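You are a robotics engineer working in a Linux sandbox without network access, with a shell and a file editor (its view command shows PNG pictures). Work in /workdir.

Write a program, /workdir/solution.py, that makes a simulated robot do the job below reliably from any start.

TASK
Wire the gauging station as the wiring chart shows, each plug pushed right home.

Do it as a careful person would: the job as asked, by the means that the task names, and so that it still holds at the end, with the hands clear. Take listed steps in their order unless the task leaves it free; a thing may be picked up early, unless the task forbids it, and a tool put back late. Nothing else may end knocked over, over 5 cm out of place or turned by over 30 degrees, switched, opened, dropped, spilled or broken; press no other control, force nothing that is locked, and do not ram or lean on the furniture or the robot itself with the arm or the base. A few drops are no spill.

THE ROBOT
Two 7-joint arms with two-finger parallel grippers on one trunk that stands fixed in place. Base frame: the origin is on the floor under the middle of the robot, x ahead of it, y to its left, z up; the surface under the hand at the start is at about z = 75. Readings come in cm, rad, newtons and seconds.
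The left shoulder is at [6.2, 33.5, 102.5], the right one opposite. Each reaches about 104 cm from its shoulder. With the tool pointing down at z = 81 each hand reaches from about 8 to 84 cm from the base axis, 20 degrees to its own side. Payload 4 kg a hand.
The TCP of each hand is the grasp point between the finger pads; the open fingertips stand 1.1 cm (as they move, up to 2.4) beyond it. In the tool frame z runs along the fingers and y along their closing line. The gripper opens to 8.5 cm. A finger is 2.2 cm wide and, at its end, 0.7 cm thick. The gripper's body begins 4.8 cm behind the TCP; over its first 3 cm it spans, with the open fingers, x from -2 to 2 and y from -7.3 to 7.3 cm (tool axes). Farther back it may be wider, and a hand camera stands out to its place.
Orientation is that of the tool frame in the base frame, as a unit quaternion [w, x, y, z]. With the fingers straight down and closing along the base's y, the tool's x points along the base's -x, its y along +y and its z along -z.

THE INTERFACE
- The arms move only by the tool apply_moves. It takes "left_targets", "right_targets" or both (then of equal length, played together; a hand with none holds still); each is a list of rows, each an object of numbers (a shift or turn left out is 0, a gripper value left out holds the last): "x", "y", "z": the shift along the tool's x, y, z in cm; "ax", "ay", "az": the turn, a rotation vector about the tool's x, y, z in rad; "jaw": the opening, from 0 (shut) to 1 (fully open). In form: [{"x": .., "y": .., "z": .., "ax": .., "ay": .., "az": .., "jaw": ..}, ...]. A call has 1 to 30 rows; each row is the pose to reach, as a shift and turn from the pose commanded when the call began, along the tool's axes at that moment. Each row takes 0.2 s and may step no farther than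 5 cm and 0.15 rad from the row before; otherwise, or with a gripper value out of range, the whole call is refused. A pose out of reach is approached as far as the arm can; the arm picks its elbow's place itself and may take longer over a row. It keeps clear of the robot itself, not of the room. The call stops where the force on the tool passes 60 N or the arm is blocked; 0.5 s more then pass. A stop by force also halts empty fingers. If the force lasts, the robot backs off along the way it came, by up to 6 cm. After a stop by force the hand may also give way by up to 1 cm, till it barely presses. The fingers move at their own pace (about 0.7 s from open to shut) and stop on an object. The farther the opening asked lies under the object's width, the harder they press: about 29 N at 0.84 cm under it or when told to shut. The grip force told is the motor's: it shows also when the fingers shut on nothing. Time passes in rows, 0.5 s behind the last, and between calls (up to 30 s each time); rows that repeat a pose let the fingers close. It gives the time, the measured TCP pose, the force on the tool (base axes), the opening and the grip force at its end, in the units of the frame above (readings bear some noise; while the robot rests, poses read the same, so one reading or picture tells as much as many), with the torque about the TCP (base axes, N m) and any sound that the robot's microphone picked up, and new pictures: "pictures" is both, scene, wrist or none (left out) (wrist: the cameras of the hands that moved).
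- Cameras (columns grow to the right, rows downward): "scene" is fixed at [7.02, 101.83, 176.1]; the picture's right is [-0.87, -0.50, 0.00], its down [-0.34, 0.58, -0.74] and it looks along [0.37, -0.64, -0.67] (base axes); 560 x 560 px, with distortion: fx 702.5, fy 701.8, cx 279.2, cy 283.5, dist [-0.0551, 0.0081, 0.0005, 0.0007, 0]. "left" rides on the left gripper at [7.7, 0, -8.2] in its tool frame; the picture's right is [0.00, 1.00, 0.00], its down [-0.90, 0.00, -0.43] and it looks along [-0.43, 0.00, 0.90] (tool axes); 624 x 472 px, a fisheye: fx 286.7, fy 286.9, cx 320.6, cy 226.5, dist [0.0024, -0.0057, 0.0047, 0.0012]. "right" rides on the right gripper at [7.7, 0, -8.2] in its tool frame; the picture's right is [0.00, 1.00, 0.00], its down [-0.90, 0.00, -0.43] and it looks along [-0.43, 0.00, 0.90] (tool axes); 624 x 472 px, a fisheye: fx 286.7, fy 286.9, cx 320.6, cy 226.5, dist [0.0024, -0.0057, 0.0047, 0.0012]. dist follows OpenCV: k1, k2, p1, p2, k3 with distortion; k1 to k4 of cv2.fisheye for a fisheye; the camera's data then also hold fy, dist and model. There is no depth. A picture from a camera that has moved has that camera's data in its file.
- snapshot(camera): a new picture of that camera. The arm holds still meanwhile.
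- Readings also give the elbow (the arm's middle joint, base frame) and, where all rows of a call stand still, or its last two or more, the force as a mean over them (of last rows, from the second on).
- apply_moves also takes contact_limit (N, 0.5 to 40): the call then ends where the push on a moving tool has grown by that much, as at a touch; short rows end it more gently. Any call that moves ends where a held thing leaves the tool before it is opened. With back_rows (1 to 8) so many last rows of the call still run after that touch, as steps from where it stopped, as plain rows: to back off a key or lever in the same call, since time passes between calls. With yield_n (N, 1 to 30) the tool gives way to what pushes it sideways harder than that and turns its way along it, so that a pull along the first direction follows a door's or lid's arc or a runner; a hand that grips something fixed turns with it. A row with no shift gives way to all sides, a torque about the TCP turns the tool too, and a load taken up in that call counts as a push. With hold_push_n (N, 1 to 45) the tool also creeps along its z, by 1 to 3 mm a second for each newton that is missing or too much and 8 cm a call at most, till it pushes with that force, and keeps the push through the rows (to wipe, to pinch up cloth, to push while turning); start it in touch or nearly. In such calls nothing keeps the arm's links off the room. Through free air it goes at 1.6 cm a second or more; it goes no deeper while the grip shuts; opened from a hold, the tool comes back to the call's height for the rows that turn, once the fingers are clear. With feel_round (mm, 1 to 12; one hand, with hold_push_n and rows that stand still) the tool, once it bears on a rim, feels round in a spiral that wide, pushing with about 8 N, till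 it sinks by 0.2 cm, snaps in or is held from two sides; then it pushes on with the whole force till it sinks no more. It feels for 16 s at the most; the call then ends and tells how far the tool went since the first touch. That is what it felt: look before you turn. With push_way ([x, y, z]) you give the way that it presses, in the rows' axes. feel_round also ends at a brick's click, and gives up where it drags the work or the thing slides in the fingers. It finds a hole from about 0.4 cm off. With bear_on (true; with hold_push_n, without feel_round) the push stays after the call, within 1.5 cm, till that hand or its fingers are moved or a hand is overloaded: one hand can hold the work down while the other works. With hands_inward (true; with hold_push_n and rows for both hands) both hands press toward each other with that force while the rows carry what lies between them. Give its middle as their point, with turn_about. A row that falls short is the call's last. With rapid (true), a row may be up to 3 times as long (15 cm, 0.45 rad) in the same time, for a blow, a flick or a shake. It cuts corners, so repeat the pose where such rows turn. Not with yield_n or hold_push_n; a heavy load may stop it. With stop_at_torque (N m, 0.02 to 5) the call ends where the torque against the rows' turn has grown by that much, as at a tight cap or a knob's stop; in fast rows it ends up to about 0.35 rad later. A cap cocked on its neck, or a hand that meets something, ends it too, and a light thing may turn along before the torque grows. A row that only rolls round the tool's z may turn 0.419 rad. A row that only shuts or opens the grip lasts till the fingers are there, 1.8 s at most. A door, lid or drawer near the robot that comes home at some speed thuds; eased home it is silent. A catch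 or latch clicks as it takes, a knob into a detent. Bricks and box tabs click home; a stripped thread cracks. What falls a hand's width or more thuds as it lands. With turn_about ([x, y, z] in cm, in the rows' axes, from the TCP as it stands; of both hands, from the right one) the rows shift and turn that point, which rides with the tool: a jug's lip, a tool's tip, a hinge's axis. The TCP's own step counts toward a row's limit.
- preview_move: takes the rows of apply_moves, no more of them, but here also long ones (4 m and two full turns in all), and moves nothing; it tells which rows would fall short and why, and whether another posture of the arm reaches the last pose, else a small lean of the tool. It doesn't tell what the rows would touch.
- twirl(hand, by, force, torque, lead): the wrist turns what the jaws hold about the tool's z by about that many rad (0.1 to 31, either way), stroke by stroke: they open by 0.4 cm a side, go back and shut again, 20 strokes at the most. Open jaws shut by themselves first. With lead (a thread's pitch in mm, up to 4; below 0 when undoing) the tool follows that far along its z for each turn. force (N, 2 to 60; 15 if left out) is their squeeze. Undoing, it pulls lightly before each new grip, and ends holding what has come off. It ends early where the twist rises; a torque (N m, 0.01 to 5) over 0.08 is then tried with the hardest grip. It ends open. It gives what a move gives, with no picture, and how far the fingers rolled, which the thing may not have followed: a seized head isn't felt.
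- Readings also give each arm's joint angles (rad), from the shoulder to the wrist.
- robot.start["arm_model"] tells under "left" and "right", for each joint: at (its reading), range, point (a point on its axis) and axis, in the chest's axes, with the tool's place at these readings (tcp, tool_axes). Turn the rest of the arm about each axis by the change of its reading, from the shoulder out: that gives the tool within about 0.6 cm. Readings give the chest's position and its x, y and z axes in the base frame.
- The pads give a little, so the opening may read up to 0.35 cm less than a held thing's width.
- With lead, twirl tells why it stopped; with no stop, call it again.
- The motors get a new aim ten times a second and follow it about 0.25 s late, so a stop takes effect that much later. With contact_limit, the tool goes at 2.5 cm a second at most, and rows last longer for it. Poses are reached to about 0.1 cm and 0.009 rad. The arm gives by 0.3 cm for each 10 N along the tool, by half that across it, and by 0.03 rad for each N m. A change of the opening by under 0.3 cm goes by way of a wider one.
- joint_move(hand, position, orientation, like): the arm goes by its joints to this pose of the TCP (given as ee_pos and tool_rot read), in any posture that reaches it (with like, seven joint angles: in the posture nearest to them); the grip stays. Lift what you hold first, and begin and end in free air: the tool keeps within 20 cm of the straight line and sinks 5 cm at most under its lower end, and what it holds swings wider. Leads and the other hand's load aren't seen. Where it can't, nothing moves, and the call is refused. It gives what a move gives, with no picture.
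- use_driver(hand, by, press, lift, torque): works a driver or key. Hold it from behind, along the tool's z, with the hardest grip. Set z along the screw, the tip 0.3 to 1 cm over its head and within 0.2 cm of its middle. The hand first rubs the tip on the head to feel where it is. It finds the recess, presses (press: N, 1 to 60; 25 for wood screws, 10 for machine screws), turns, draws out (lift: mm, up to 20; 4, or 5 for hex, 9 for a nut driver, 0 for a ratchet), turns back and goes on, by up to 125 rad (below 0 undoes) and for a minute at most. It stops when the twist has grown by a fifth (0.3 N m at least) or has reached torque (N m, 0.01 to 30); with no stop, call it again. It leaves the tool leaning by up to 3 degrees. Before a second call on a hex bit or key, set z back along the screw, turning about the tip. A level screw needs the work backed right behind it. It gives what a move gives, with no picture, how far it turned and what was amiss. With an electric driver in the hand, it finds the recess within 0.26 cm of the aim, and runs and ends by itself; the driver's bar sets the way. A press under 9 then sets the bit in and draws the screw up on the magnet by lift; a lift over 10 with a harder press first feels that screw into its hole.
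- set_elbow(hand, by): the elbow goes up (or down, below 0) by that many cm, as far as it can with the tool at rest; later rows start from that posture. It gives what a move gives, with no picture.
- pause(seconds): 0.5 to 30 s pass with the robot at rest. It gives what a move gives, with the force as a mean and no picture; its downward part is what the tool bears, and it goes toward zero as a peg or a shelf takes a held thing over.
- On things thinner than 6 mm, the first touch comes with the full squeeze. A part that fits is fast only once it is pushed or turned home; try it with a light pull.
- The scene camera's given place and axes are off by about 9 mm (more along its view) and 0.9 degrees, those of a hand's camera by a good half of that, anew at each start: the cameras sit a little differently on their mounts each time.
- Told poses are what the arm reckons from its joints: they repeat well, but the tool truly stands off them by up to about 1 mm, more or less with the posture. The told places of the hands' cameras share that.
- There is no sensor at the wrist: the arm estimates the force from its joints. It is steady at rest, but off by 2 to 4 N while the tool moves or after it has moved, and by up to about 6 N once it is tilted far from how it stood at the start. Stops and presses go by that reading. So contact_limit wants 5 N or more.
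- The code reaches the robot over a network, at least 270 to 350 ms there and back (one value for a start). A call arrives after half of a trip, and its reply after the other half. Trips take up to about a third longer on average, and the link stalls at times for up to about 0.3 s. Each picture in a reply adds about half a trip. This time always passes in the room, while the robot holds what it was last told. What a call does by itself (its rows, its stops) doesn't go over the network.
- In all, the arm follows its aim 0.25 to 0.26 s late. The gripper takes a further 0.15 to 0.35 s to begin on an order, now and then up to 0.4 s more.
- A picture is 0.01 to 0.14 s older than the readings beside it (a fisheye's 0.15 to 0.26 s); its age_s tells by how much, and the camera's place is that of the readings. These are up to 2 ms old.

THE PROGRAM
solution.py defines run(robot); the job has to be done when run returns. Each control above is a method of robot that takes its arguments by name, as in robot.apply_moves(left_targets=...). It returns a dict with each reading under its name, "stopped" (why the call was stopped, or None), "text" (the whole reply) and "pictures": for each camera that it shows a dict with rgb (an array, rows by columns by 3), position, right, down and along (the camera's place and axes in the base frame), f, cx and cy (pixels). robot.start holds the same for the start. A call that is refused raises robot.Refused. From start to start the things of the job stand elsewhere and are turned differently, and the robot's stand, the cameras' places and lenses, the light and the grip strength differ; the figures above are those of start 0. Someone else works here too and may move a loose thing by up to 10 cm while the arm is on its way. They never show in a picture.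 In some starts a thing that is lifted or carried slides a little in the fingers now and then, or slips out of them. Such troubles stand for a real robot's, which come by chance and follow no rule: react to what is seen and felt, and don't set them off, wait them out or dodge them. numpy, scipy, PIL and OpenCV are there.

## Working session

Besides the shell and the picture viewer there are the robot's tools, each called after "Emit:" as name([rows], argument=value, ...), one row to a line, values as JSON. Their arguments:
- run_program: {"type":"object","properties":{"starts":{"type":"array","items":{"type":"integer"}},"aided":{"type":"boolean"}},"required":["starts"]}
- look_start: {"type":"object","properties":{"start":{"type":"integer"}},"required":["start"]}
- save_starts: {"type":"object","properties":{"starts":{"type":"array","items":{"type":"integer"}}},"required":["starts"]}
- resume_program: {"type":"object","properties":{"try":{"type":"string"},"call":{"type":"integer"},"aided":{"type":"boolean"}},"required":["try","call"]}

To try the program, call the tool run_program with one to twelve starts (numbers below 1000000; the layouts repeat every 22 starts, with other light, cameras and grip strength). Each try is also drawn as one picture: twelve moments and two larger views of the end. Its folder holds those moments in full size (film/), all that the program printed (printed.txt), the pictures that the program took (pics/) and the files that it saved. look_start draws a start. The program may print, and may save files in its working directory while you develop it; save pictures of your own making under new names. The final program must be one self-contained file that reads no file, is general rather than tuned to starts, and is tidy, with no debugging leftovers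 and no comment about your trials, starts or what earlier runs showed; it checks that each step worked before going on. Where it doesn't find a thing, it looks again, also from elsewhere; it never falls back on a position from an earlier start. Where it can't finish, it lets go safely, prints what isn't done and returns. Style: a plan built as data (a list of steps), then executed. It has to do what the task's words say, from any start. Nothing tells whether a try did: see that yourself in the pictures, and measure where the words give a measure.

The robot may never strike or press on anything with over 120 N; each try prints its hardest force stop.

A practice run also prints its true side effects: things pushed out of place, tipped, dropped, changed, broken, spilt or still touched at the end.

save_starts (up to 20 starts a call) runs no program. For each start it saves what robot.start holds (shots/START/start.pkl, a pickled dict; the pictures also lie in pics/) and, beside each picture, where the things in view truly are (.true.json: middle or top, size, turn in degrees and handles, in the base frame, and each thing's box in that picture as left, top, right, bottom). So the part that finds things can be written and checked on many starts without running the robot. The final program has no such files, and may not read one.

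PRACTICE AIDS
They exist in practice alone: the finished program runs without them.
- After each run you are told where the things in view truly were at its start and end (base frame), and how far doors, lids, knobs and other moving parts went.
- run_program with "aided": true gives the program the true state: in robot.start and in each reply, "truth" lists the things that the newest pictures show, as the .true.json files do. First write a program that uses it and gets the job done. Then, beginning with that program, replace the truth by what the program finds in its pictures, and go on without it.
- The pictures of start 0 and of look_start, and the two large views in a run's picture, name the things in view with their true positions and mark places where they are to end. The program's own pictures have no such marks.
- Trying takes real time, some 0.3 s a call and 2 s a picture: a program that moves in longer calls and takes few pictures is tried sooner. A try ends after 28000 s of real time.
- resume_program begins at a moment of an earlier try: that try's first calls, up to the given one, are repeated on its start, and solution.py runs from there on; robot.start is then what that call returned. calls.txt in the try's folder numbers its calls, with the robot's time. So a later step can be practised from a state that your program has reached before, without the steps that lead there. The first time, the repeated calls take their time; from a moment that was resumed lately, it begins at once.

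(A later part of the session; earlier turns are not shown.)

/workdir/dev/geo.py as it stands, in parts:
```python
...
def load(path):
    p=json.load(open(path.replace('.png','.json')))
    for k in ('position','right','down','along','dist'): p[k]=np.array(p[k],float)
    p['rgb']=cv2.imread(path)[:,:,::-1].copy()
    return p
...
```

```bash
cd /workdir; cat src/e_plugs.py tmp/run2.py dev/wrap.py dev/mont.py
```

```text
# ---------------------------------------------------------------- leads on the bench

# Logarithm of each colour's red, green and blue over those of the bench top.
TINTS = {"red": (0.1, -0.75, -0.7), "yellow": (0.3, 0.15, -1.05), "green": (-0.8, -0.1, -0.5),
         "blue": (-1.1, -0.55, 0.15), "white": (0.17, 0.19, 0.24), "black": (-1.1, -1.1, -1.0)}
Plug = namedtuple("Plug", "colour pos heading score")


def tint_of(image, seen):
    """The logarithm of a picture over its plain background; 0 where nothing is seen."""
    if not seen.any():
        return image * 0
    filled = np.where(seen[..., None], image, np.median(image[seen], axis=0))
    rough = cv2.resize(cv2.medianBlur(filled[::4, ::4].astype(np.uint8), 17), image.shape[1::-1]) + 3.0
    odd = np.abs(np.log((cv2.GaussianBlur(filled, (0, 0), 1.5) + 3) / rough)).max(-1) > 0.13
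    plain = (seen & ~ndimage.binary_dilation(odd, iterations=3))[..., None].astype(np.float32).repeat(3, -1)
    total, weight = (cv2.GaussianBlur(layer, (0, 0), 14) for layer in ((image + 3) * plain, plain))
    return np.log((image + 3) * (weight + 0.01) / (total + 0.01 * rough)).astype(np.float32) * seen[..., None]


def colour_shares(tint):
    """For each colour, how fully (0 to 1) the pixels of a tint picture show it."""
    light = tint.mean(-1)
    hue = tint - light[..., None]
    strength = np.linalg.norm(hue, axis=-1) + 1e-6
    shares = {}
    for colour, model in TINTS.items():
        model_hue = np.array(model) - np.mean(model)
        if colour in ("white", "black"):
            share = np.clip(light / np.mean(model) * 1.5 - 0.3, 0, 1) * np.clip(2.0 - strength / 0.17, 0, 1)
        else:
            along = hue @ unit(model_hue)
            share = np.clip(along / np.linalg.norm(model_hue) * 1.7 - 0.3, 0, 1) * np.clip(
                (along / strength - 0.8) / 0.1, 0, 1)
        shares[colour] = share.astype(np.float32)
    return shares


def patch(along, across):
    """Points spread over two strips that lie mirrored about a plug's axis."""
    u, v = np.meshgrid(np.linspace(*along, 2 + int(abs(along[1] - along[0]) / 0.25)), np.linspace(*across, 3))
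    return np.r_[np.c_[u.ravel(), v.ravel()], np.c_[u.ravel(), -v.ravel()]]


class Bench:
    """What one view shows of the bench top, redrawn as seen from above."""
    STEP = 0.1
    # A plug's outline, pin ahead: (points, whether to look for black, not its own colour, weight).
    OUTLINE = [(patch((-1.6, 1.6), (0.3, 0.55)), False, 0.45), (patch((1.35, 1.6), (0.2, 0.45)), False, 0.15),
               (patch((-1.6, -1.35), (0.2, 0.45)), False, 0.1), (patch((-1.6, 1.6), (0.95, 1.2)), False, -0.45),
               (patch((1.9, 2.15), (0.1, 0.6)), False, -0.15), (patch((-2.3, -2.0), (0.55, 0.8)), False, -0.1),
               (patch((-2.6, -2.1), (0.0, 0.2)), True, 0.15), (patch((2.3, 2.8), (0.0, 0.2)), True, -0.1),
               (patch((-4.0, -3.2), (0.0, 0.12)), False, 0.15), (patch((3.3, 4.0), (0.0, 0.12)), False, -0.1)]

    def __init__(self, view, station, centre, size):
        self.view, self.corner = view, np.array([centre[0] - size[0], centre[1] - size[1], PLUG_LEVEL])
        points = grid(self.corner, [1, 0, 0], np.arange(0, 2 * size[0], self.STEP),
                      [0, 1, 0], np.arange(0, 2 * size[1], self.STEP))
        pixels, image = view.project(points), view.sample(points)
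        sight = points - view.pos
        self.seen = (station.on_bench(points) & (pixels[..., 1] > 2) & (pixels[..., 1] < 268)
                     & (np.linalg.norm(pixels - view.centre, axis=-1) < 285)
                     & (np.linalg.norm(sight, axis=-1) < -1.75 * sight[..., 2]))
        self.tint = tint_of(image, self.seen)
        self.shares = colour_shares(self.tint)

    def read(self, layer, points):
        """A layer's values at a two-dimensional array of places."""
        cells = ((points[..., :2] - self.corner[:2]) / self.STEP).astype(np.float32)
        return cv2.remap(layer, cells[..., 1], cells[..., 0], cv2.INTER_LINEAR)

    def fit(self, colour, pose, shifts, turns):
        """The best of the poses (x, y, heading) round a given one, and its score."""
        poses = pose + np.stack(np.meshgrid(shifts, shifts, turns), -1).reshape(-1, 3)
        cos, sin = np.cos(poses[:, 2:]), np.sin(poses[:, 2:])
        scores = 0.0
        for outline, black, weight in self.OUTLINE:
            u, v = outline.T
            points = np.stack([poses[:, :1] + u * cos - v * sin, poses[:, 1:2] + u * sin + v * cos], -1)
            scores = scores + weight * self.read(self.shares["black" if black else colour], points).mean(1)
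        return poses[scores.argmax()], scores.max()

    def plugs(self, colour):
        """The plugs of one colour, the clearest first."""
        thick = cv2.GaussianBlur(self.shares[colour], (0, 0), 0.6 / self.STEP)
        plugs = []
        for cell in peaks(thick, 25, 0.4)[:8]:
            pose = np.r_[self.corner[:2] + np.array(cell) * self.STEP, 0.0]
            pose, _ = self.fit(colour, pose, np.arange(-5, 6) * 0.25, np.arange(36) * np.pi / 18)
            pose, score = self.fit(colour, pose, np.arange(-6, 7) * 0.05, np.arange(-8, 9) * 0.02)
            if score > 0.6:
                plugs.append(Plug(colour, np.r_[pose[:2], PLUG_LEVEL], wrap(pose[2]), score))
        return distinct(plugs)


def distinct(plugs):
    """One plug for each place, the clearest first."""
    kept = []
    for plug in sorted(plugs, key=lambda plug: -plug.score):
        if all(np.linalg.norm(plug.pos - other.pos) > 2.0 for other in kept):
            kept.append(plug)
    return kept


NAMES=["A","B","C","D","1","2","3","4","unit LAMP","unit START","lamp","sensor"]
TILT=0.2
def setup(robot):
    arms={h:Arm(robot,h) for h in ('left','right')}
    L,R=arms['left'],arms['right']
    views=[]
    for a,y in ((L,27),(R,-22)):
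        a.turn_wrist_over()
        a.travel(*camera_pose(np.array([35,y,112.]),0,0.35)); views.append(a.look())
    ends=find_row(views); st=Station(*ends)
    views=[]
    for a,o in ((L,R),(R,L)):
        o.go_home()
        for f,az,el,roll in ((0.2,-0.55,0.72,0),(0.05,0,0.9,0),(0.2,0,0.8,-0.3),(0.42,0,0.75,0.3),(0.3,0.55,0.72,0)):
            if a is R: f,az,roll=1-f,-az,-roll
            t=st.place(f*st.length,0,4); h=st.heading+az
            ray=ahead(h)*np.cos(el)-UP*np.sin(el)
            a.travel(*camera_pose(t-24*ray,h,np.pi/2-el-0.4,roll)); views.append(a.look())
    S=measure_sockets(views,ends,[L.mount,R.mount])
    R.go_home()
    return L,R,Station(S[0],S[-1],dict(zip(NAMES,S)))
def survey(a,st,along):
    a.rise(); a.travel(*camera_pose(st.place(along,22,33),st.heading,0.1))
    return Bench(a.look(),st,st.place(along,16),(22,38))
def grasp_pose(p,clear=0.15):
    rot=attitude(p.heading,TILT)
    tip=p.pos-ahead(p.heading)*0.15; tip[2]=TABLE+clear+1.1*np.sin(TILT)
    return tip-2.4*rot[:,2],rot
def pick(a,st,p):
    pos,rot=grasp_pose(p); a.rise(); a.travel(np.r_[pos[:2],SAFE],rot)
    for _ in range(3):
        a.move(pos+6*UP,rot,jaw=2.6,rest=2)
        b=Bench(a.look(),st,p.pos,(12,12)); q=min(b.plugs(p.colour),key=lambda q:np.linalg.norm(q.pos-p.pos))
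        print('hover',q,q.pos-p.pos)
        done=np.linalg.norm(q.pos-p.pos)<1 and abs(wrap(q.heading-p.heading))<0.15
        p=q; pos,rot=grasp_pose(p)
        if done: break
    a.move(pos+3*UP,rot)
    s=a.move(pos+0.7*UP,stride=0.5,contact_limit=8) or a.move(pos,stride=0.12,contact_limit=6)
    a.move(jaw=0,rest=3); print('closed',s,a.width,a.force)
    off=a.rot.T@(p.pos-a.pos); off[1]=0
    a.rise(); a.look()
    return off
def insert(a,st,off,name):
    sock=st.sockets[name]
    for roll in (0,0.2,0.35):
        rot=attitude(st.heading,TILT,roll*(1 if a.hand=='right' else -1))
        pos=sock-st.into*3.7-rot@off
        if a.posture(pos,rot) is not None: break
    a.travel(pos+9*UP-3*st.into,rot); a.look()
    s=a.follow([(pos+5*UP,rot),(pos,rot)],stride=0.5,contact_limit=8)
    s=a.move(rest=2,hold_push_n=20,feel_round=5,push_way=(rot.T@st.into).tolist())
    print('insert',name,s,'snap' in a.text,sock-(a.pos+a.rot@off))
    a.move(jaw=2.5,rest=3); a.move(a.pos+4*UP-0.5*st.into); a.rise(); a.look()
def run(robot):
    L,R,st=setup(robot)
    for colour,a,along,s1,a2,s2,spot in (('red',L,7,'2',L,'A',(-6,24)),('yellow',L,7,'4',L,'B',(0,26)),('black',R,57,'unit START',R,'sensor',(70,22))):
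        (R if a is L else L).go_home()
        b=survey(a,st,along); P=b.plugs(colour); print(P)
        P=[p for p in P if st.coordinates(p.pos)[1]>6.2 or st.beside(st.coordinates(p.pos)[0]+2)]
        if not P: continue
        p=max(P,key=lambda p:p.pos[1]*(1 if a is L else -1))
        off=pick(a,st,p)
        spot=st.place(*spot); print('spot',spot)
        top=spot+st.into*5+UP*60; rot=attitude(st.heading,0.6)
        a.travel(top,rot); robot.snapshot(camera='scene'); a.look(); robot.pause(seconds=2); a.look()
        end=st.sockets[s1]-st.into*9+UP*12
        way=[]
        for f in (0.15,0.3,0.5,0.75,1.0):
            h=spot+(end-spot)*f; d=np.linalg.norm((h-spot)[:2]); h[2]=TABLE+60-(60-16)*f
            way.append((h,attitude(st.heading,0.6-0.4*f)))
        a.move(top-6*UP,stride=2); robot.snapshot(camera='scene'); a.look()
        print(a.follow(way[1:],stride=2.5)); robot.snapshot(camera='scene')
        insert(a,st,off,s1)
        b=survey(a2,st,st.coordinates(spot)[0]); P=b.plugs(colour); print(P)
        P=[p for p in P if np.linalg.norm(p.pos-st.sockets[s1])>10]
        off=pick(a2,st,P[0]); insert(a2,st,off,s2)
    L.go_home(); survey(R,st,55); R.go_home(); survey(L,st,15); L.go_home()


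# ---- development logging
import pickle as _pickle
np.set_printoptions(precision=2, suppress=True, linewidth=200)
class _Spy:
    def __init__(s, r):
        s._r = r; s.start = r.start; s.Refused = r.Refused; s.n = 0; s.f = open('trace.txt', 'w'); s.pics = []
        s.chain = {h: Chain(r.start, h) for h in ('left', 'right')}
    def __getattr__(s, name):
        def call(**kw):
            import traceback
            who = '>'.join(f.name for f in traceback.extract_stack()[:-1] if f.filename.endswith('solution.py') and f.name not in ('run', '_run', '<module>', 'follow', 'move', 'look'))
            try: d = getattr(s._r, name)(**kw)
            except s.Refused as e:
                print('REFUSED', name, e, who, file=s.f, flush=True); raise
            s.n += 1
            if name == 'snapshot':
                p = d['pictures'][kw['camera']]
                s.pics.append(dict(p, name=f'{s.n} ' + who[-45:], n=s.n, hand=kw['camera'], truth=d.get('truth'), state=s.last if hasattr(s, 'last') else None))
                print(s.n, 'pic', len(s.pics) - 1, kw['camera'], who, file=s.f, flush=True)
            elif 'left_ee_pos' in d:
                s.last = {k: v for k, v in d.items() if k not in ('pictures', 'text')}
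                hs = [h for h in ('left', 'right') if h + '_targets' in kw or kw.get('hand') == h]
                ex = [l[:150] for l in d['text'].split('\n') if not l.startswith(('left_', 'right_', 'chest', 't:', 'left joints', 'right joints', 'stops so'))]
                for h in hs:
                    q = d[h + '_joint angles']
                    print(s.n, d['t'], name[:5], h, np.array(d[h + '_ee_pos']), 'F', np.array(d[h + '_wrist_force']), 'w', d[h + '_gripper_width'],
                          'lean %.2f' % Chain.lean(s.chain[h].forward(q)[2]), 'ey %.0f' % d[h + '_elbow'][1], 'q5-7', np.array(q[4:]), who, ex or '', file=s.f, flush=True)
            return d
        return call
_run = run
def run(robot):
    spy = _Spy(robot)
    import builtins
    def _p(*a, **k):
        if 'file' not in k: builtins.print('##', *a, file=spy.f, flush=True)
        builtins.print(*a, **k)
    globals()['print'] = _p
    try: _run(spy)
    finally:
        _pickle.dump(spy.pics, open('log.pkl', 'wb'))
import sys,pickle,cv2,numpy as np
l=pickle.load(open(sys.argv[1]+'/log.pkl','rb')); sel=sys.argv[2:]
if sel: l=[p for i,p in enumerate(l) if str(i) in sel or p['name'] in sel]
ims=[]
for p in l:
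    im=np.ascontiguousarray(p['rgb'][::-1,::-1,::-1]); cv2.putText(im,p['name'],(5,465),0,0.6,(0,255,255),2); ims.append(im)
while len(ims)%3: ims.append(ims[0]*0)
cv2.imwrite('/workdir/tmp/a.png',np.vstack([np.hstack(ims[i:i+3]) for i in range(0,len(ims),3)]))
```

Emit:
run_program(starts=[0,1,3], aided=true)

```text
start 0: the program crashed; ended at 212 s after 90 calls; force stops 0; side effects: none; picture: runs/012_start0/film.png
truly, at the start (base frame, cm): green lead middle [44.4, 24.0, 75.2]; green plug middle [50.5, 50.8, 75.7], turned -52.0 degrees; green plug middle [38.3, -2.8, 75.7], turned -79.0 degrees; white lead middle [46.1, 0.3, 75.2]; white plug middle [47.1, 28.0, 75.7], turned -111.0 degrees; white plug middle [45.3, -27.3, 75.7], turned -44.0 degrees; red lead middle [53.5, 12.1, 75.3]; red plug middle [54.2, 39.4, 75.7], turned -4.0 degrees; red plug middle [53.1, -15.2, 75.7], turned -150.0 degrees; blue lead middle [55.3, -2.8, 75.3]; blue plug middle [54.3, 24.3, 75.8], turned -157.0 degrees; blue plug middle [55.6, -30.1, 75.7], turned -48.0 degrees; black lead middle [65.7, 18.0, 75.2]; black plug middle [66.3, 45.7, 75.7], turned -63.0 degrees; black plug middle [65.1, -9.7, 75.7], turned -101.0 degrees; yellow lead middle [69.0, -7.4, 75.2]
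truly, at the end (base frame, cm): green lead middle [44.4, 24.0, 75.2]; green plug middle [50.5, 50.8, 75.7], turned -49.0 degrees; green plug middle [38.3, -2.8, 75.7], turned -91.0 degrees; white lead middle [46.1, 0.3, 75.2]; white plug middle [47.1, 28.0, 75.7], turned 8.0 degrees; white plug middle [45.3, -27.3, 75.7], turned -68.0 degrees; red lead middle [64.3, 32.7, 77.6]; red plug middle [69.7, 15.0, 79.1], turned 157.0 degrees; red plug middle [69.7, 40.2, 79.1], turned -87.0 degrees; blue lead middle [55.8, 39.5, 77.5]; blue plug middle [63.4, 46.1, 75.7], turned -161.0 degrees; blue plug middle [49.9, 19.3, 75.7], turned 34.0 degrees; black lead middle [65.7, 18.0, 75.2]; black plug middle [66.3, 45.7, 75.7], turned -63.0 degrees; black plug middle [65.1, -9.7, 75.7], turned -101.0 degrees; yellow lead middle [69.0, -7.4, 75.2]
[Plug(colour='red', pos=array([54.3 , 39.58, 75.7 ]), heading=np.float64(1.4907963267948965), score=np.float32(0.95973724))]
hover Plug(colour='red', pos=array([54.25, 39.78, 75.7 ]), heading=np.float64(1.510796326794896), score=np.float32(0.9724802)) [-0.05  0.2   0.  ]
closed None 1.41 [-0.2  0.6  0.6]
spot [47.59 46.26 75.  ]
None
insert 2 stopped in row 3 (left hand): it sank and bears again, or is held from two sides; the commanded pose is now the measured one True [ 1.26 -0.03 -0.12]
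[Plug(colour='red', pos=array([43.14, 38.33, 75.7 ]), heading=np.float64(-1.6307963267948962), score=np.float32(0.96222264))]
hover Plug(colour='red', pos=array([43.19, 38.08, 75.7 ]), heading=np.float64(-1.6307963267948962), score=np.float32(0.9653992)) [ 0.05 -0.25  0.  ]
closed None 1.41 [0.1 0.1 1.4]
insert A stopped in row 3 (left hand): it sank and bears again, or is held from two sides; the commanded pose is now the measured one True [ 1.39 -0.01 -0.09]
[Plug(colour='yellow', pos=array([68.95, 19.93, 75.7 ]), heading=np.float64(1.550796326794897), score=np.float32(0.7928039)), Plug(colour='yellow', pos=array([49.9 , 62.93, 75.7 ]), heading=np.float64(-3.027059728390361), score=np.float32(0.6382685)), Plug(colour='yellow', pos=array([52.8 , 63.28, 75.7 ]), heading=np.float64(0.13453292519943272), score=np.float32(0.63618356))]
Traceback (most recent call last):
  File "solution.py", line 653, in run
    try: _run(spy)
         ~~~~^^^^^
  File "solution.py", line 598, in run
    off=pick(a,st,p)
  File "solution.py", line 568, in pick
    b=Bench(a.look(),st,p.pos,(12,12)); q=min(b.plugs(p.colour),key=lambda q:np.linalg.norm(q.pos-p.pos))
                                          ~~~^^^^^^^^^^^^^^^^^^^^^^^^^^^^^^^^^^^^^^^^^^^^^^^^^^^^^^^^^^^^
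ValueError: min() iterable argument is empty

start 1: the program crashed; ended at 210 s after 90 calls; force stops 0; side effects: none; picture: runs/012_start1/film.png
truly, at the start (base frame, cm): green lead middle [35.8, -8.1, 75.2]; green plug middle [32.5, 19.1, 75.7], turned -32.0 degrees; green plug middle [39.1, -35.4, 75.7], turned -59.0 degrees; white lead middle [42.5, -3.5, 75.2]; white plug middle [41.8, 24.2, 75.7], turned -110.0 degrees; white plug middle [43.3, -31.1, 75.7], turned -36.0 degrees; red lead middle [44.2, 5.1, 75.2]; red plug middle [43.9, 32.6, 75.7], turned -56.0 degrees; red plug middle [44.5, -22.3, 75.7], turned -46.0 degrees; blue lead middle [50.1, -8.8, 75.2]; blue plug middle [50.8, 18.6, 75.7], turned -55.0 degrees; blue plug middle [49.3, -36.3, 75.7], turned -68.0 degrees; black lead middle [52.0, 8.9, 75.2]; black plug middle [49.6, 36.5, 75.7], turned -57.0 degrees; black plug middle [54.3, -18.7, 75.7], turned -95.0 degrees; yellow lead middle [57.6, -11.3, 75.2]
truly, at the end (base frame, cm): green lead middle [35.8, -8.1, 75.2]; green plug middle [32.5, 19.1, 75.7], turned -32.0 degrees; green plug middle [39.1, -35.4, 75.7], turned -59.0 degrees; white lead middle [42.5, -3.4, 75.2]; white plug middle [41.7, 24.3, 75.7], turned -156.0 degrees; white plug middle [43.3, -31.1, 75.7], turned -94.0 degrees; red lead middle [51.4, 17.0, 76.7]; red plug middle [64.8, 5.0, 79.1], turned -169.0 degrees; red plug middle [64.7, 30.2, 79.1], turned 7.0 degrees; blue lead middle [50.1, -8.8, 75.2]; blue plug middle [50.8, 18.6, 75.7], turned -55.0 degrees; blue plug middle [49.3, -36.3, 75.7], turned -68.0 degrees; black lead middle [52.0, 8.9, 75.2]; black plug middle [49.6, 36.5, 75.7], turned -57.0 degrees; black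 plug middle [54.3, -18.7, 75.7], turned -95.0 degrees; yellow lead middle [57.6, -11.3, 75.2]
[Plug(colour='red', pos=array([43.83, 32.8 , 75.7 ]), heading=np.float64(1.5907963267948961), score=np.float32(0.9644417))]
hover Plug(colour='red', pos=array([43.88, 33.05, 75.7 ]), heading=np.float64(1.5907963267948961), score=np.float32(0.96226317)) [0.05 0.25 0.  ]
closed None 1.39 [0.9 0.1 1.2]
spot [42.45 36.23 75.  ]
None
insert 2 stopped in row 3 (left hand): it sank and bears again, or is held from two sides; the commanded pose is now the measured one True [ 1.37 -0.02 -0.08]
[Plug(colour='red', pos=array([41.25, 32.8 , 75.7 ]), heading=np.float64(1.8053292519943298), score=np.float32(0.95483035))]
hover Plug(colour='red', pos=array([41.2, 33.2, 75.7]), heading=np.float64(1.7853292519943293), score=np.float32(0.9703087)) [-0.05  0.4   0.  ]
closed None 1.39 [-0.6 -0.3  1.7]
insert A stopped in row 3 (left hand): it sank and bears again, or is held from two sides; the commanded pose is now the measured one True [ 1.32  0.03 -0.06]
[Plug(colour='yellow', pos=array([59.48, 16.1 , 75.7 ]), heading=np.float64(1.470796326794897), score=np.float32(0.87113744)), Plug(colour='yellow', pos=array([44.73, 53.1 , 75.7 ]), heading=np.float64(-3.0015926535897925), score=np.float32(0.6503254))]
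Traceback (most recent call last):
  File "solution.py", line 653, in run
    try: _run(spy)
         ~~~~^^^^^
  File "solution.py", line 598, in run
    off=pick(a,st,p)
  File "solution.py", line 568, in pick
    b=Bench(a.look(),st,p.pos,(12,12)); q=min(b.plugs(p.colour),key=lambda q:np.linalg.norm(q.pos-p.pos))
                                          ~~~^^^^^^^^^^^^^^^^^^^^^^^^^^^^^^^^^^^^^^^^^^^^^^^^^^^^^^^^^^^^
ValueError: min() iterable argument is empty

start 3: the program crashed; ended at 202 s after 90 calls; force stops 0; side effects: none; picture: runs/012_start3/film.png
truly, at the start (base frame, cm): green lead middle [40.9, 5.0, 75.2]; green plug middle [39.8, 32.4, 75.7], turned -37.0 degrees; green plug middle [42.1, -22.5, 75.7], turned -64.0 degrees; white lead middle [49.3, -3.6, 75.2]; white plug middle [49.0, 24.1, 75.7], turned -108.0 degrees; white plug middle [49.6, -31.3, 75.7], turned -42.0 degrees; red lead middle [50.1, 22.7, 75.2]; red plug middle [48.0, 50.1, 75.7], turned -31.0 degrees; red plug middle [51.9, -4.7, 75.7], turned -16.0 degrees; blue lead middle [53.8, 9.3, 75.2]; blue plug middle [55.1, 36.8, 75.7], turned -105.0 degrees; blue plug middle [52.5, -18.1, 75.7], turned -74.0 degrees; black lead middle [68.0, 23.0, 75.2]; black plug middle [68.5, 50.7, 75.7], turned -63.0 degrees; black plug middle [67.3, -4.7, 75.7], turned -101.0 degrees; yellow lead middle [58.9, 0.5, 75.2]
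truly, at the end (base frame, cm): green lead middle [40.9, 5.0, 75.2]; green plug middle [39.9, 32.4, 75.7], turned -65.0 degrees; green plug middle [42.1, -22.5, 75.7], turned -102.0 degrees; white lead middle [49.3, -3.6, 75.2]; white plug middle [49.0, 24.2, 75.7], turned 179.0 degrees; white plug middle [49.6, -31.3, 75.7], turned -78.0 degrees; red lead middle [56.3, 26.5, 77.2]; red plug middle [69.8, 15.0, 79.0], turned 109.0 degrees; red plug middle [69.7, 40.2, 79.1], turned 3.0 degrees; blue lead middle [53.8, 9.3, 75.2]; blue plug middle [55.1, 36.8, 75.7], turned -95.0 degrees; blue plug middle [52.5, -18.1, 75.7], turned -67.0 degrees; black lead middle [68.0, 23.0, 75.2]; black plug middle [68.5, 50.7, 75.7], turned -63.0 degrees; black plug middle [67.3, -4.7, 75.7], turned -101.0 degrees; yellow lead middle [58.9, 0.5, 75.2]
[Plug(colour='red', pos=array([47.99, 50.37, 75.7 ]), heading=np.float64(1.6507963267948966), score=np.float32(0.955272))]
hover Plug(colour='red', pos=array([47.99, 50.47, 75.7 ]), heading=np.float64(1.6507963267948966), score=np.float32(0.9662844)) [0.  0.1 0. ]
closed None 1.41 [-0.3  0.5 -1.4]
spot [47.43 46.16 75.  ]
None
insert 2 stopped in row 3 (left hand): it sank and bears again, or is held from two sides; the commanded pose is now the measured one True [ 1.36 -0.   -0.05]
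[Plug(colour='red', pos=array([47.23, 40.37, 75.7 ]), heading=np.float64(0.46359877559829865), score=np.float32(0.93758285))]
hover Plug(colour='red', pos=array([47.53, 40.52, 75.7 ]), heading=np.float64(0.46359877559829865), score=np.float32(0.96344364)) [0.3  0.15 0.  ]
closed None 1.41 [-0.1 -0.5  0.2]
insert A stopped in row 3 (left hand): it sank and bears again, or is held from two sides; the commanded pose is now the measured one True [ 1.34  0.02 -0.04]
[Plug(colour='yellow', pos=array([61.64, 27.72, 75.7 ]), heading=np.float64(1.4562634015954634), score=np.float32(0.8757548)), Plug(colour='yellow', pos=array([49.79, 63.07, 75.7 ]), heading=np.float64(-2.98705972839036), score=np.float32(0.6876092)), Plug(colour='yellow', pos=array([52.54, 63.42, 75.7 ]), heading=np.float64(0.07453292519943311), score=np.float32(0.6782142))]
Traceback (most recent call last):
  File "solution.py", line 653, in run
    try: _run(spy)
         ~~~~^^^^^
  File "solution.py", line 598, in run
    off=pick(a,st,p)
  File "solution.py", line 568, in pick
    b=Bench(a.look(),st,p.pos,(12,12)); q=min(b.plugs(p.colour),key=lambda q:np.linalg.norm(q.pos-p.pos))
                                          ~~~^^^^^^^^^^^^^^^^^^^^^^^^^^^^^^^^^^^^^^^^^^^^^^^^^^^^^^^^^^^^
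ValueError: min() iterable argument is empty
```

View /workdir/runs/012_start0/film.png

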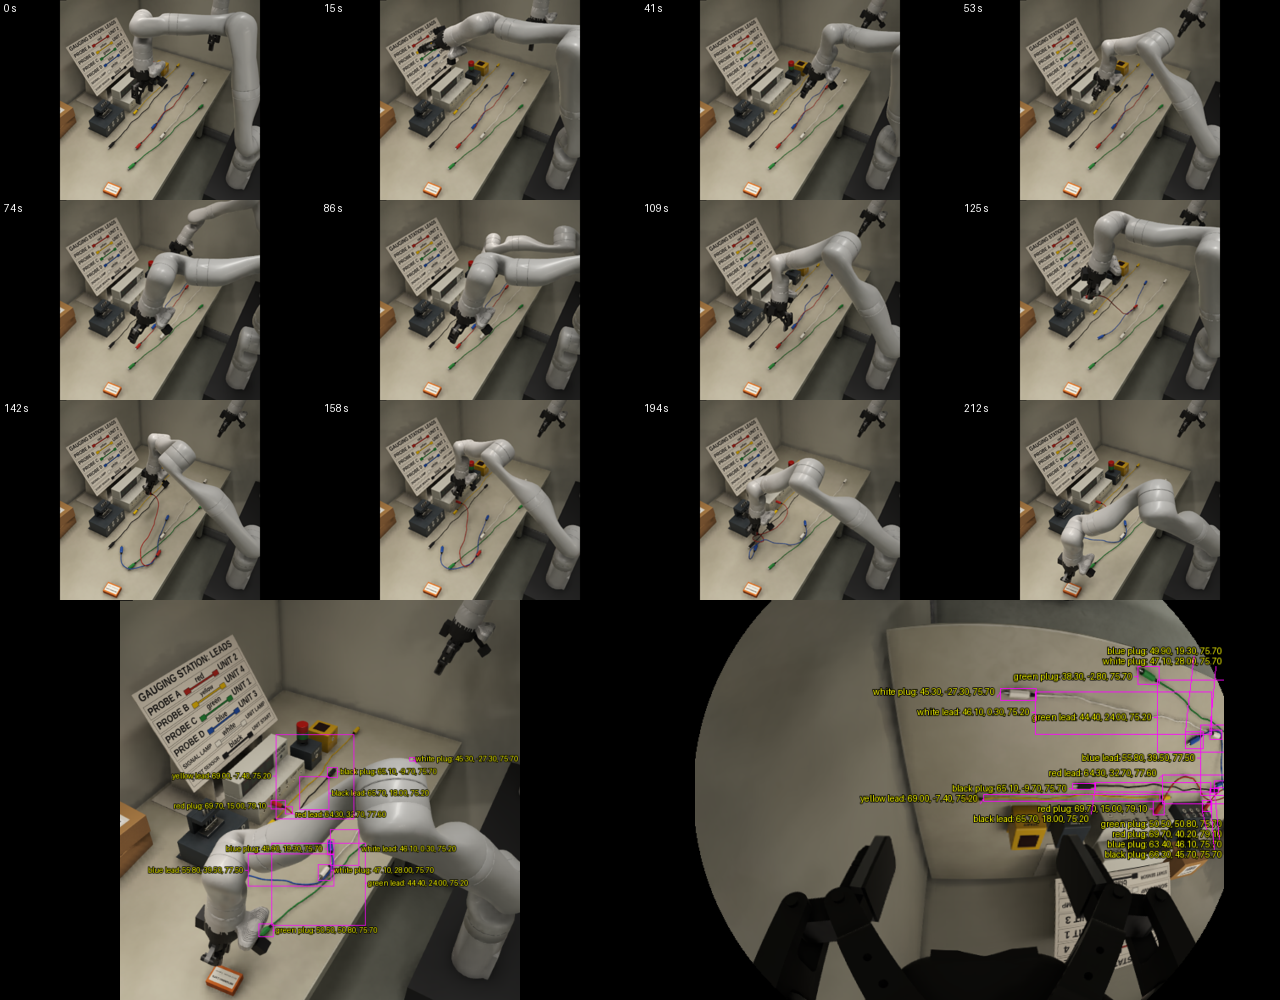

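```bash
cd /workdir; sed -n 38,200p runs/012_start0/trace.txt | cut -c1-220; ls runs/012_start0/pics runs/012_start0/film
```

```text
38 pic 12 left survey
## [Plug(colour='red', pos=array([54.3 , 39.58, 75.7 ]), heading=np.float64(1.4907963267948965), score=np.float32(0.95973724))]
39 108.8 joint left [54.23 39.01 91.03] F [-0.3 -1.2 -0.2] w 8.51 lean 0.28 ey 40 q5-7 [-2.62 -1.06 -1.86] pick>travel>to_joints 
40 110.6 apply left [54.21 38.94 83.72] F [ 1.1  1.3 -0.3] w 2.6 lean 0.27 ey 40 q5-7 [-2.55 -0.89 -1.95] pick 
41 pic 13 left pick
## hover Plug(colour='red', pos=array([54.25, 39.78, 75.7 ]), heading=np.float64(1.510796326794896), score=np.float32(0.9724802)) [-0.05  0.2   0.  ]
42 112.5 apply left [54.15 39.17 80.73] F [-0.6  0.  -0.8] w 2.6 lean 0.27 ey 40 q5-7 [-2.5  -0.83 -2.02] pick 
43 114.5 apply left [54.25 39.1  78.4 ] F [-0.9 -0.9  0.3] w 2.6 lean 0.26 ey 40 q5-7 [-2.48 -0.78 -2.05] pick 
44 116.6 apply left [54.2  39.17 77.73] F [0.3 0.1 1.5] w 2.6 lean 0.26 ey 40 q5-7 [-2.47 -0.76 -2.06] pick 
45 118.7 apply left [54.21 39.16 77.77] F [-0.2  0.6  0.6] w 1.41 lean 0.26 ey 40 q5-7 [-2.47 -0.76 -2.06] pick 
## closed None 1.41 [-0.2  0.6  0.6]
46 120.5 apply left [54.18 39.11 91.03] F [ 0.   1.3 -2.1] w 1.41 lean 0.28 ey 40 q5-7 [-2.62 -1.07 -1.88] pick>rise 
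47 pic 14 left pick
## spot [47.59 46.26 75.  ]
48 125.4 joint left [ 53.4   42.66 113.  ] F [ 1.   0.2 -1.1] w 1.41 lean 0.29 ey 42 q5-7 [-2.89 -1.25 -0.79] travel>to_joints 
49 128.8 joint left [ 52.62  46.27 134.98] F [ 1.2 -1.4 -1.9] w 1.41 lean 0.77 ey 47 q5-7 [-2.69 -1.59  0.  ] travel>to_joints 
50 pic 15 scene 
51 pic 16 left 
53 pic 17 left 
54 134.8 apply left [ 52.59  46.28 128.95] F [-1.8  0.3  0.2] w 1.41 lean 0.75 ey 48 q5-7 [-2.68 -1.38 -0.05]  
55 pic 18 scene 
56 pic 19 left 
57 141.2 apply left [62.46 14.97 90.99] F [0.6 1.2 0.4] w 1.41 lean 0.68 ey 38 q5-7 [-2.3  -1.12 -0.9 ]  
## None
58 pic 20 scene 
59 144.2 joint left [64.13 14.99 90.1 ] F [-0.9 -0.2 -1.3] w 1.41 lean 0.32 ey 31 q5-7 [-2.68 -0.96 -0.64] insert>travel>to_joints 
60 pic 21 left insert
61 149.9 apply left [67.1  14.96 81.  ] F [-0.4 -0.5  0.5] w 1.41 lean 0.33 ey 30 q5-7 [-2.61 -0.83 -0.67] insert 
62 154.8 apply left [69.71 14.96 81.19] F [-2.3  0.4 -0.8] w 1.41 lean 0.38 ey 30 q5-7 [-2.64 -1.   -0.58] insert ['the left tool went since the first touch: [0.7, -0.01, 0.12]', 'heard: snap', 'stopped in row 3 (left ha
## insert 2 stopped in row 3 (left hand): it sank and bears again, or is held from two sides; the commanded pose is now the measured one True [ 1.26 -0.03 -0.12]
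63 156.9 apply left [69.71 14.96 81.18] F [-1.3 -1.  -0.4] w 2.49 lean 0.38 ey 30 q5-7 [-2.64 -1.   -0.58] insert 
64 158.2 apply left [69.21 15.   85.12] F [ 0.8 -1.  -2.1] w 2.49 lean 0.39 ey 30 q5-7 [-2.65 -1.07 -0.57] insert 
65 159.5 apply left [69.24 14.97 90.99] F [ 0.7 -1.2 -1.2] w 2.49 lean 0.41 ey 30 q5-7 [-2.67 -1.21 -0.54] insert>rise 
66 pic 22 left insert
67 163.0 joint left [ 58.04  46.25 100.65] F [ 1.4 -0.7  0.6] w 2.49 lean 0.32 ey 45 q5-7 [-2.87 -1.24  0.05] survey>travel>to_joints 
68 pic 23 left survey
## [Plug(colour='red', pos=array([43.14, 38.33, 75.7 ]), heading=np.float64(-1.6307963267948962), score=np.float32(0.96222264))]
69 169.1 joint left [43.19 38.9  90.97] F [ 1.7 -0.1  0.5] w 2.49 lean 0.53 ey 52 q5-7 [-2.81 -0.98  1.51] pick>travel>to_joints 
70 171.4 apply left [43.15 38.9  83.71] F [ 0.2 -1.   0. ] w 2.64 lean 0.55 ey 54 q5-7 [-2.68 -0.79  1.43] pick 
71 pic 24 left pick
## hover Plug(colour='red', pos=array([43.19, 38.08, 75.7 ]), heading=np.float64(-1.6307963267948962), score=np.float32(0.9653992)) [ 0.05 -0.25  0.  ]
72 173.3 apply left [43.24 38.67 80.77] F [0.8 0.  1.4] w 2.64 lean 0.53 ey 55 q5-7 [-2.64 -0.7   1.41] pick 
73 175.3 apply left [43.19 38.69 78.37] F [-0.4 -1.7  2.2] w 2.6 lean 0.53 ey 55 q5-7 [-2.6  -0.64  1.38] pick 
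74 177.4 apply left [43.25 38.71 77.77] F [ 0.3 -0.3  2.8] w 2.6 lean 0.52 ey 55 q5-7 [-2.58 -0.63  1.38] pick 
75 179.8 apply left [43.26 38.71 77.79] F [0.1 0.1 1.4] w 1.41 lean 0.53 ey 55 q5-7 [-2.58 -0.63  1.38] pick 
## closed None 1.41 [0.1 0.1 1.4]
76 181.4 apply left [43.22 38.69 91.03] F [ 0.  -0.9 -1.6] w 1.41 lean 0.55 ey 53 q5-7 [-2.79 -0.98  1.49] pick>rise 
77 pic 25 left pick
78 187.8 joint left [64.24 40.17 90.02] F [ 0.3 -0.8 -1. ] w 1.41 lean 0.29 ey 44 q5-7 [-2.81 -0.87 -0.11] insert>travel>to_joints 
79 pic 26 left insert
80 193.6 apply left [67.24 40.18 81.01] F [ 0.8 -0.7  0.7] w 1.41 lean 0.40 ey 46 q5-7 [-2.61 -0.76 -0.25] insert 
81 198.1 apply left [69.63 40.18 81.17] F [-2.8  0.4 -1.4] w 1.41 lean 0.43 ey 46 q5-7 [-2.62 -0.89 -0.21] insert ['the left tool went since the first touch: [0.64, -0.01, 0.06]', 'heard: snap', 'stopped in row 3 (left h
## insert A stopped in row 3 (left hand): it sank and bears again, or is held from two sides; the commanded pose is now the measured one True [ 1.39 -0.01 -0.09]
82 200.2 apply left [69.63 40.18 81.17] F [-0.9  0.9  0.1] w 2.49 lean 0.43 ey 46 q5-7 [-2.62 -0.89 -0.21] insert 
83 201.5 apply left [69.15 40.27 85.17] F [ 0.6 -1.8  0. ] w 2.49 lean 0.44 ey 46 q5-7 [-2.64 -0.97 -0.19] insert 
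84 202.8 apply left [69.19 40.24 90.96] F [-0.1  0.  -0.5] w 2.49 lean 0.46 ey 46 q5-7 [-2.67 -1.1  -0.16] insert>rise 
85 pic 27 left insert
86 205.3 joint left [ 57.97  33.23 100.68] F [-0.3 -1.   0.3] w 2.49 lean 0.31 ey 40 q5-7 [-2.85 -1.22 -0.22] survey>travel>to_joints 
87 pic 28 left survey
## [Plug(colour='yellow', pos=array([68.95, 19.93, 75.7 ]), heading=np.float64(1.550796326794897), score=np.float32(0.7928039)), Plug(colour='yellow', pos=array([49.9 , 62.93, 75.7 ]), heading=np.float64(-3.0270597283903
88 209.0 joint left [52.18 63.17 90.99] F [ 0.6 -1.3 -1.4] w 2.49 lean 0.32 ey 53 q5-7 [-2.87 -0.87  0.26] pick>travel>to_joints 
89 211.2 apply left [52.15 63.17 83.74] F [ 0.4 -0.2  1.2] w 2.6 lean 0.39 ey 57 q5-7 [-2.69 -0.7   0.12] pick 
90 pic 29 left pick
runs/012_start0/film:
00_0s.png
01_15s.png
02_41s.png
03_53s.png
04_74s.png
05_86s.png
06_109s.png
07_125s.png
08_142s.png
09_158s.png
10_194s.png
11_212s.png

runs/012_start0/pics:
000_left.json
000_left.png
000_right.json
000_right.png
000_scene.json
000_scene.png
006_left.json
006_left.png
012_right.json
012_right.png
016_left.json
016_left.png
019_left.json
019_left.png
021_left.json
021_left.png
025_left.json
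025_left.png
028_left.json
028_left.png
035_right.json
035_right.png
037_right.json
037_right.png
040_right.json
040_right.png
044_right.json
044_right.png
046_right.json
046_right.png
052_left.json
052_left.png
056_left.json
056_left.png
063_left.json
063_left.png
067_scene.json
067_scene.png
068_left.json
068_left.png
070_left.json
070_left.png
072_scene.json
072_scene.png
073_left.json
073_left.png
075_scene.json
075_scene.png
077_left.json
077_left.png
085_left.json
085_left.png
087_left.json
087_left.png
091_left.json
091_left.png
098_left.json
098_left.png
100_left.json
100_left.png
107_left.json
107_left.png
110_left.json
110_left.png
113_left.json
113_left.png
```

```bash
cd /workdir; cat > dev/mont.py <<'EOF'
import sys,pickle,cv2,numpy as np
l=pickle.load(open(sys.argv[1]+'/log.pkl','rb')); sel=sys.argv[2:]
l=[dict(p,i=i) for i,p in enumerate(l)]
if sel: l=[l[int(i)] for i in sel]
ims=[]
for p in l:
    if p['hand']=='scene':
        im=cv2.resize(np.ascontiguousarray(p['rgb'][60:484,:,::-1]),(624,472))
    else: im=np.ascontiguousarray(p['rgb'][::-1,::-1,::-1])
    cv2.putText(im,f"{p['i']}: "+p['name'],(5,465),0,0.6,(0,255,255),2); ims.append(im)
n=3 if len(ims)!=4 and len(ims)>2 else min(2,len(ims))
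while len(ims)%n: ims.append(ims[0]*0)
cv2.imwrite('/workdir/tmp/a.png',np.vstack([np.hstack(ims[i:i+n]) for i in range(0,len(ims),n)]))
EOF
python dev/mont.py runs/012_start0 15 16 17 18 19 20 21 22 23
```

```text
(no output)
```

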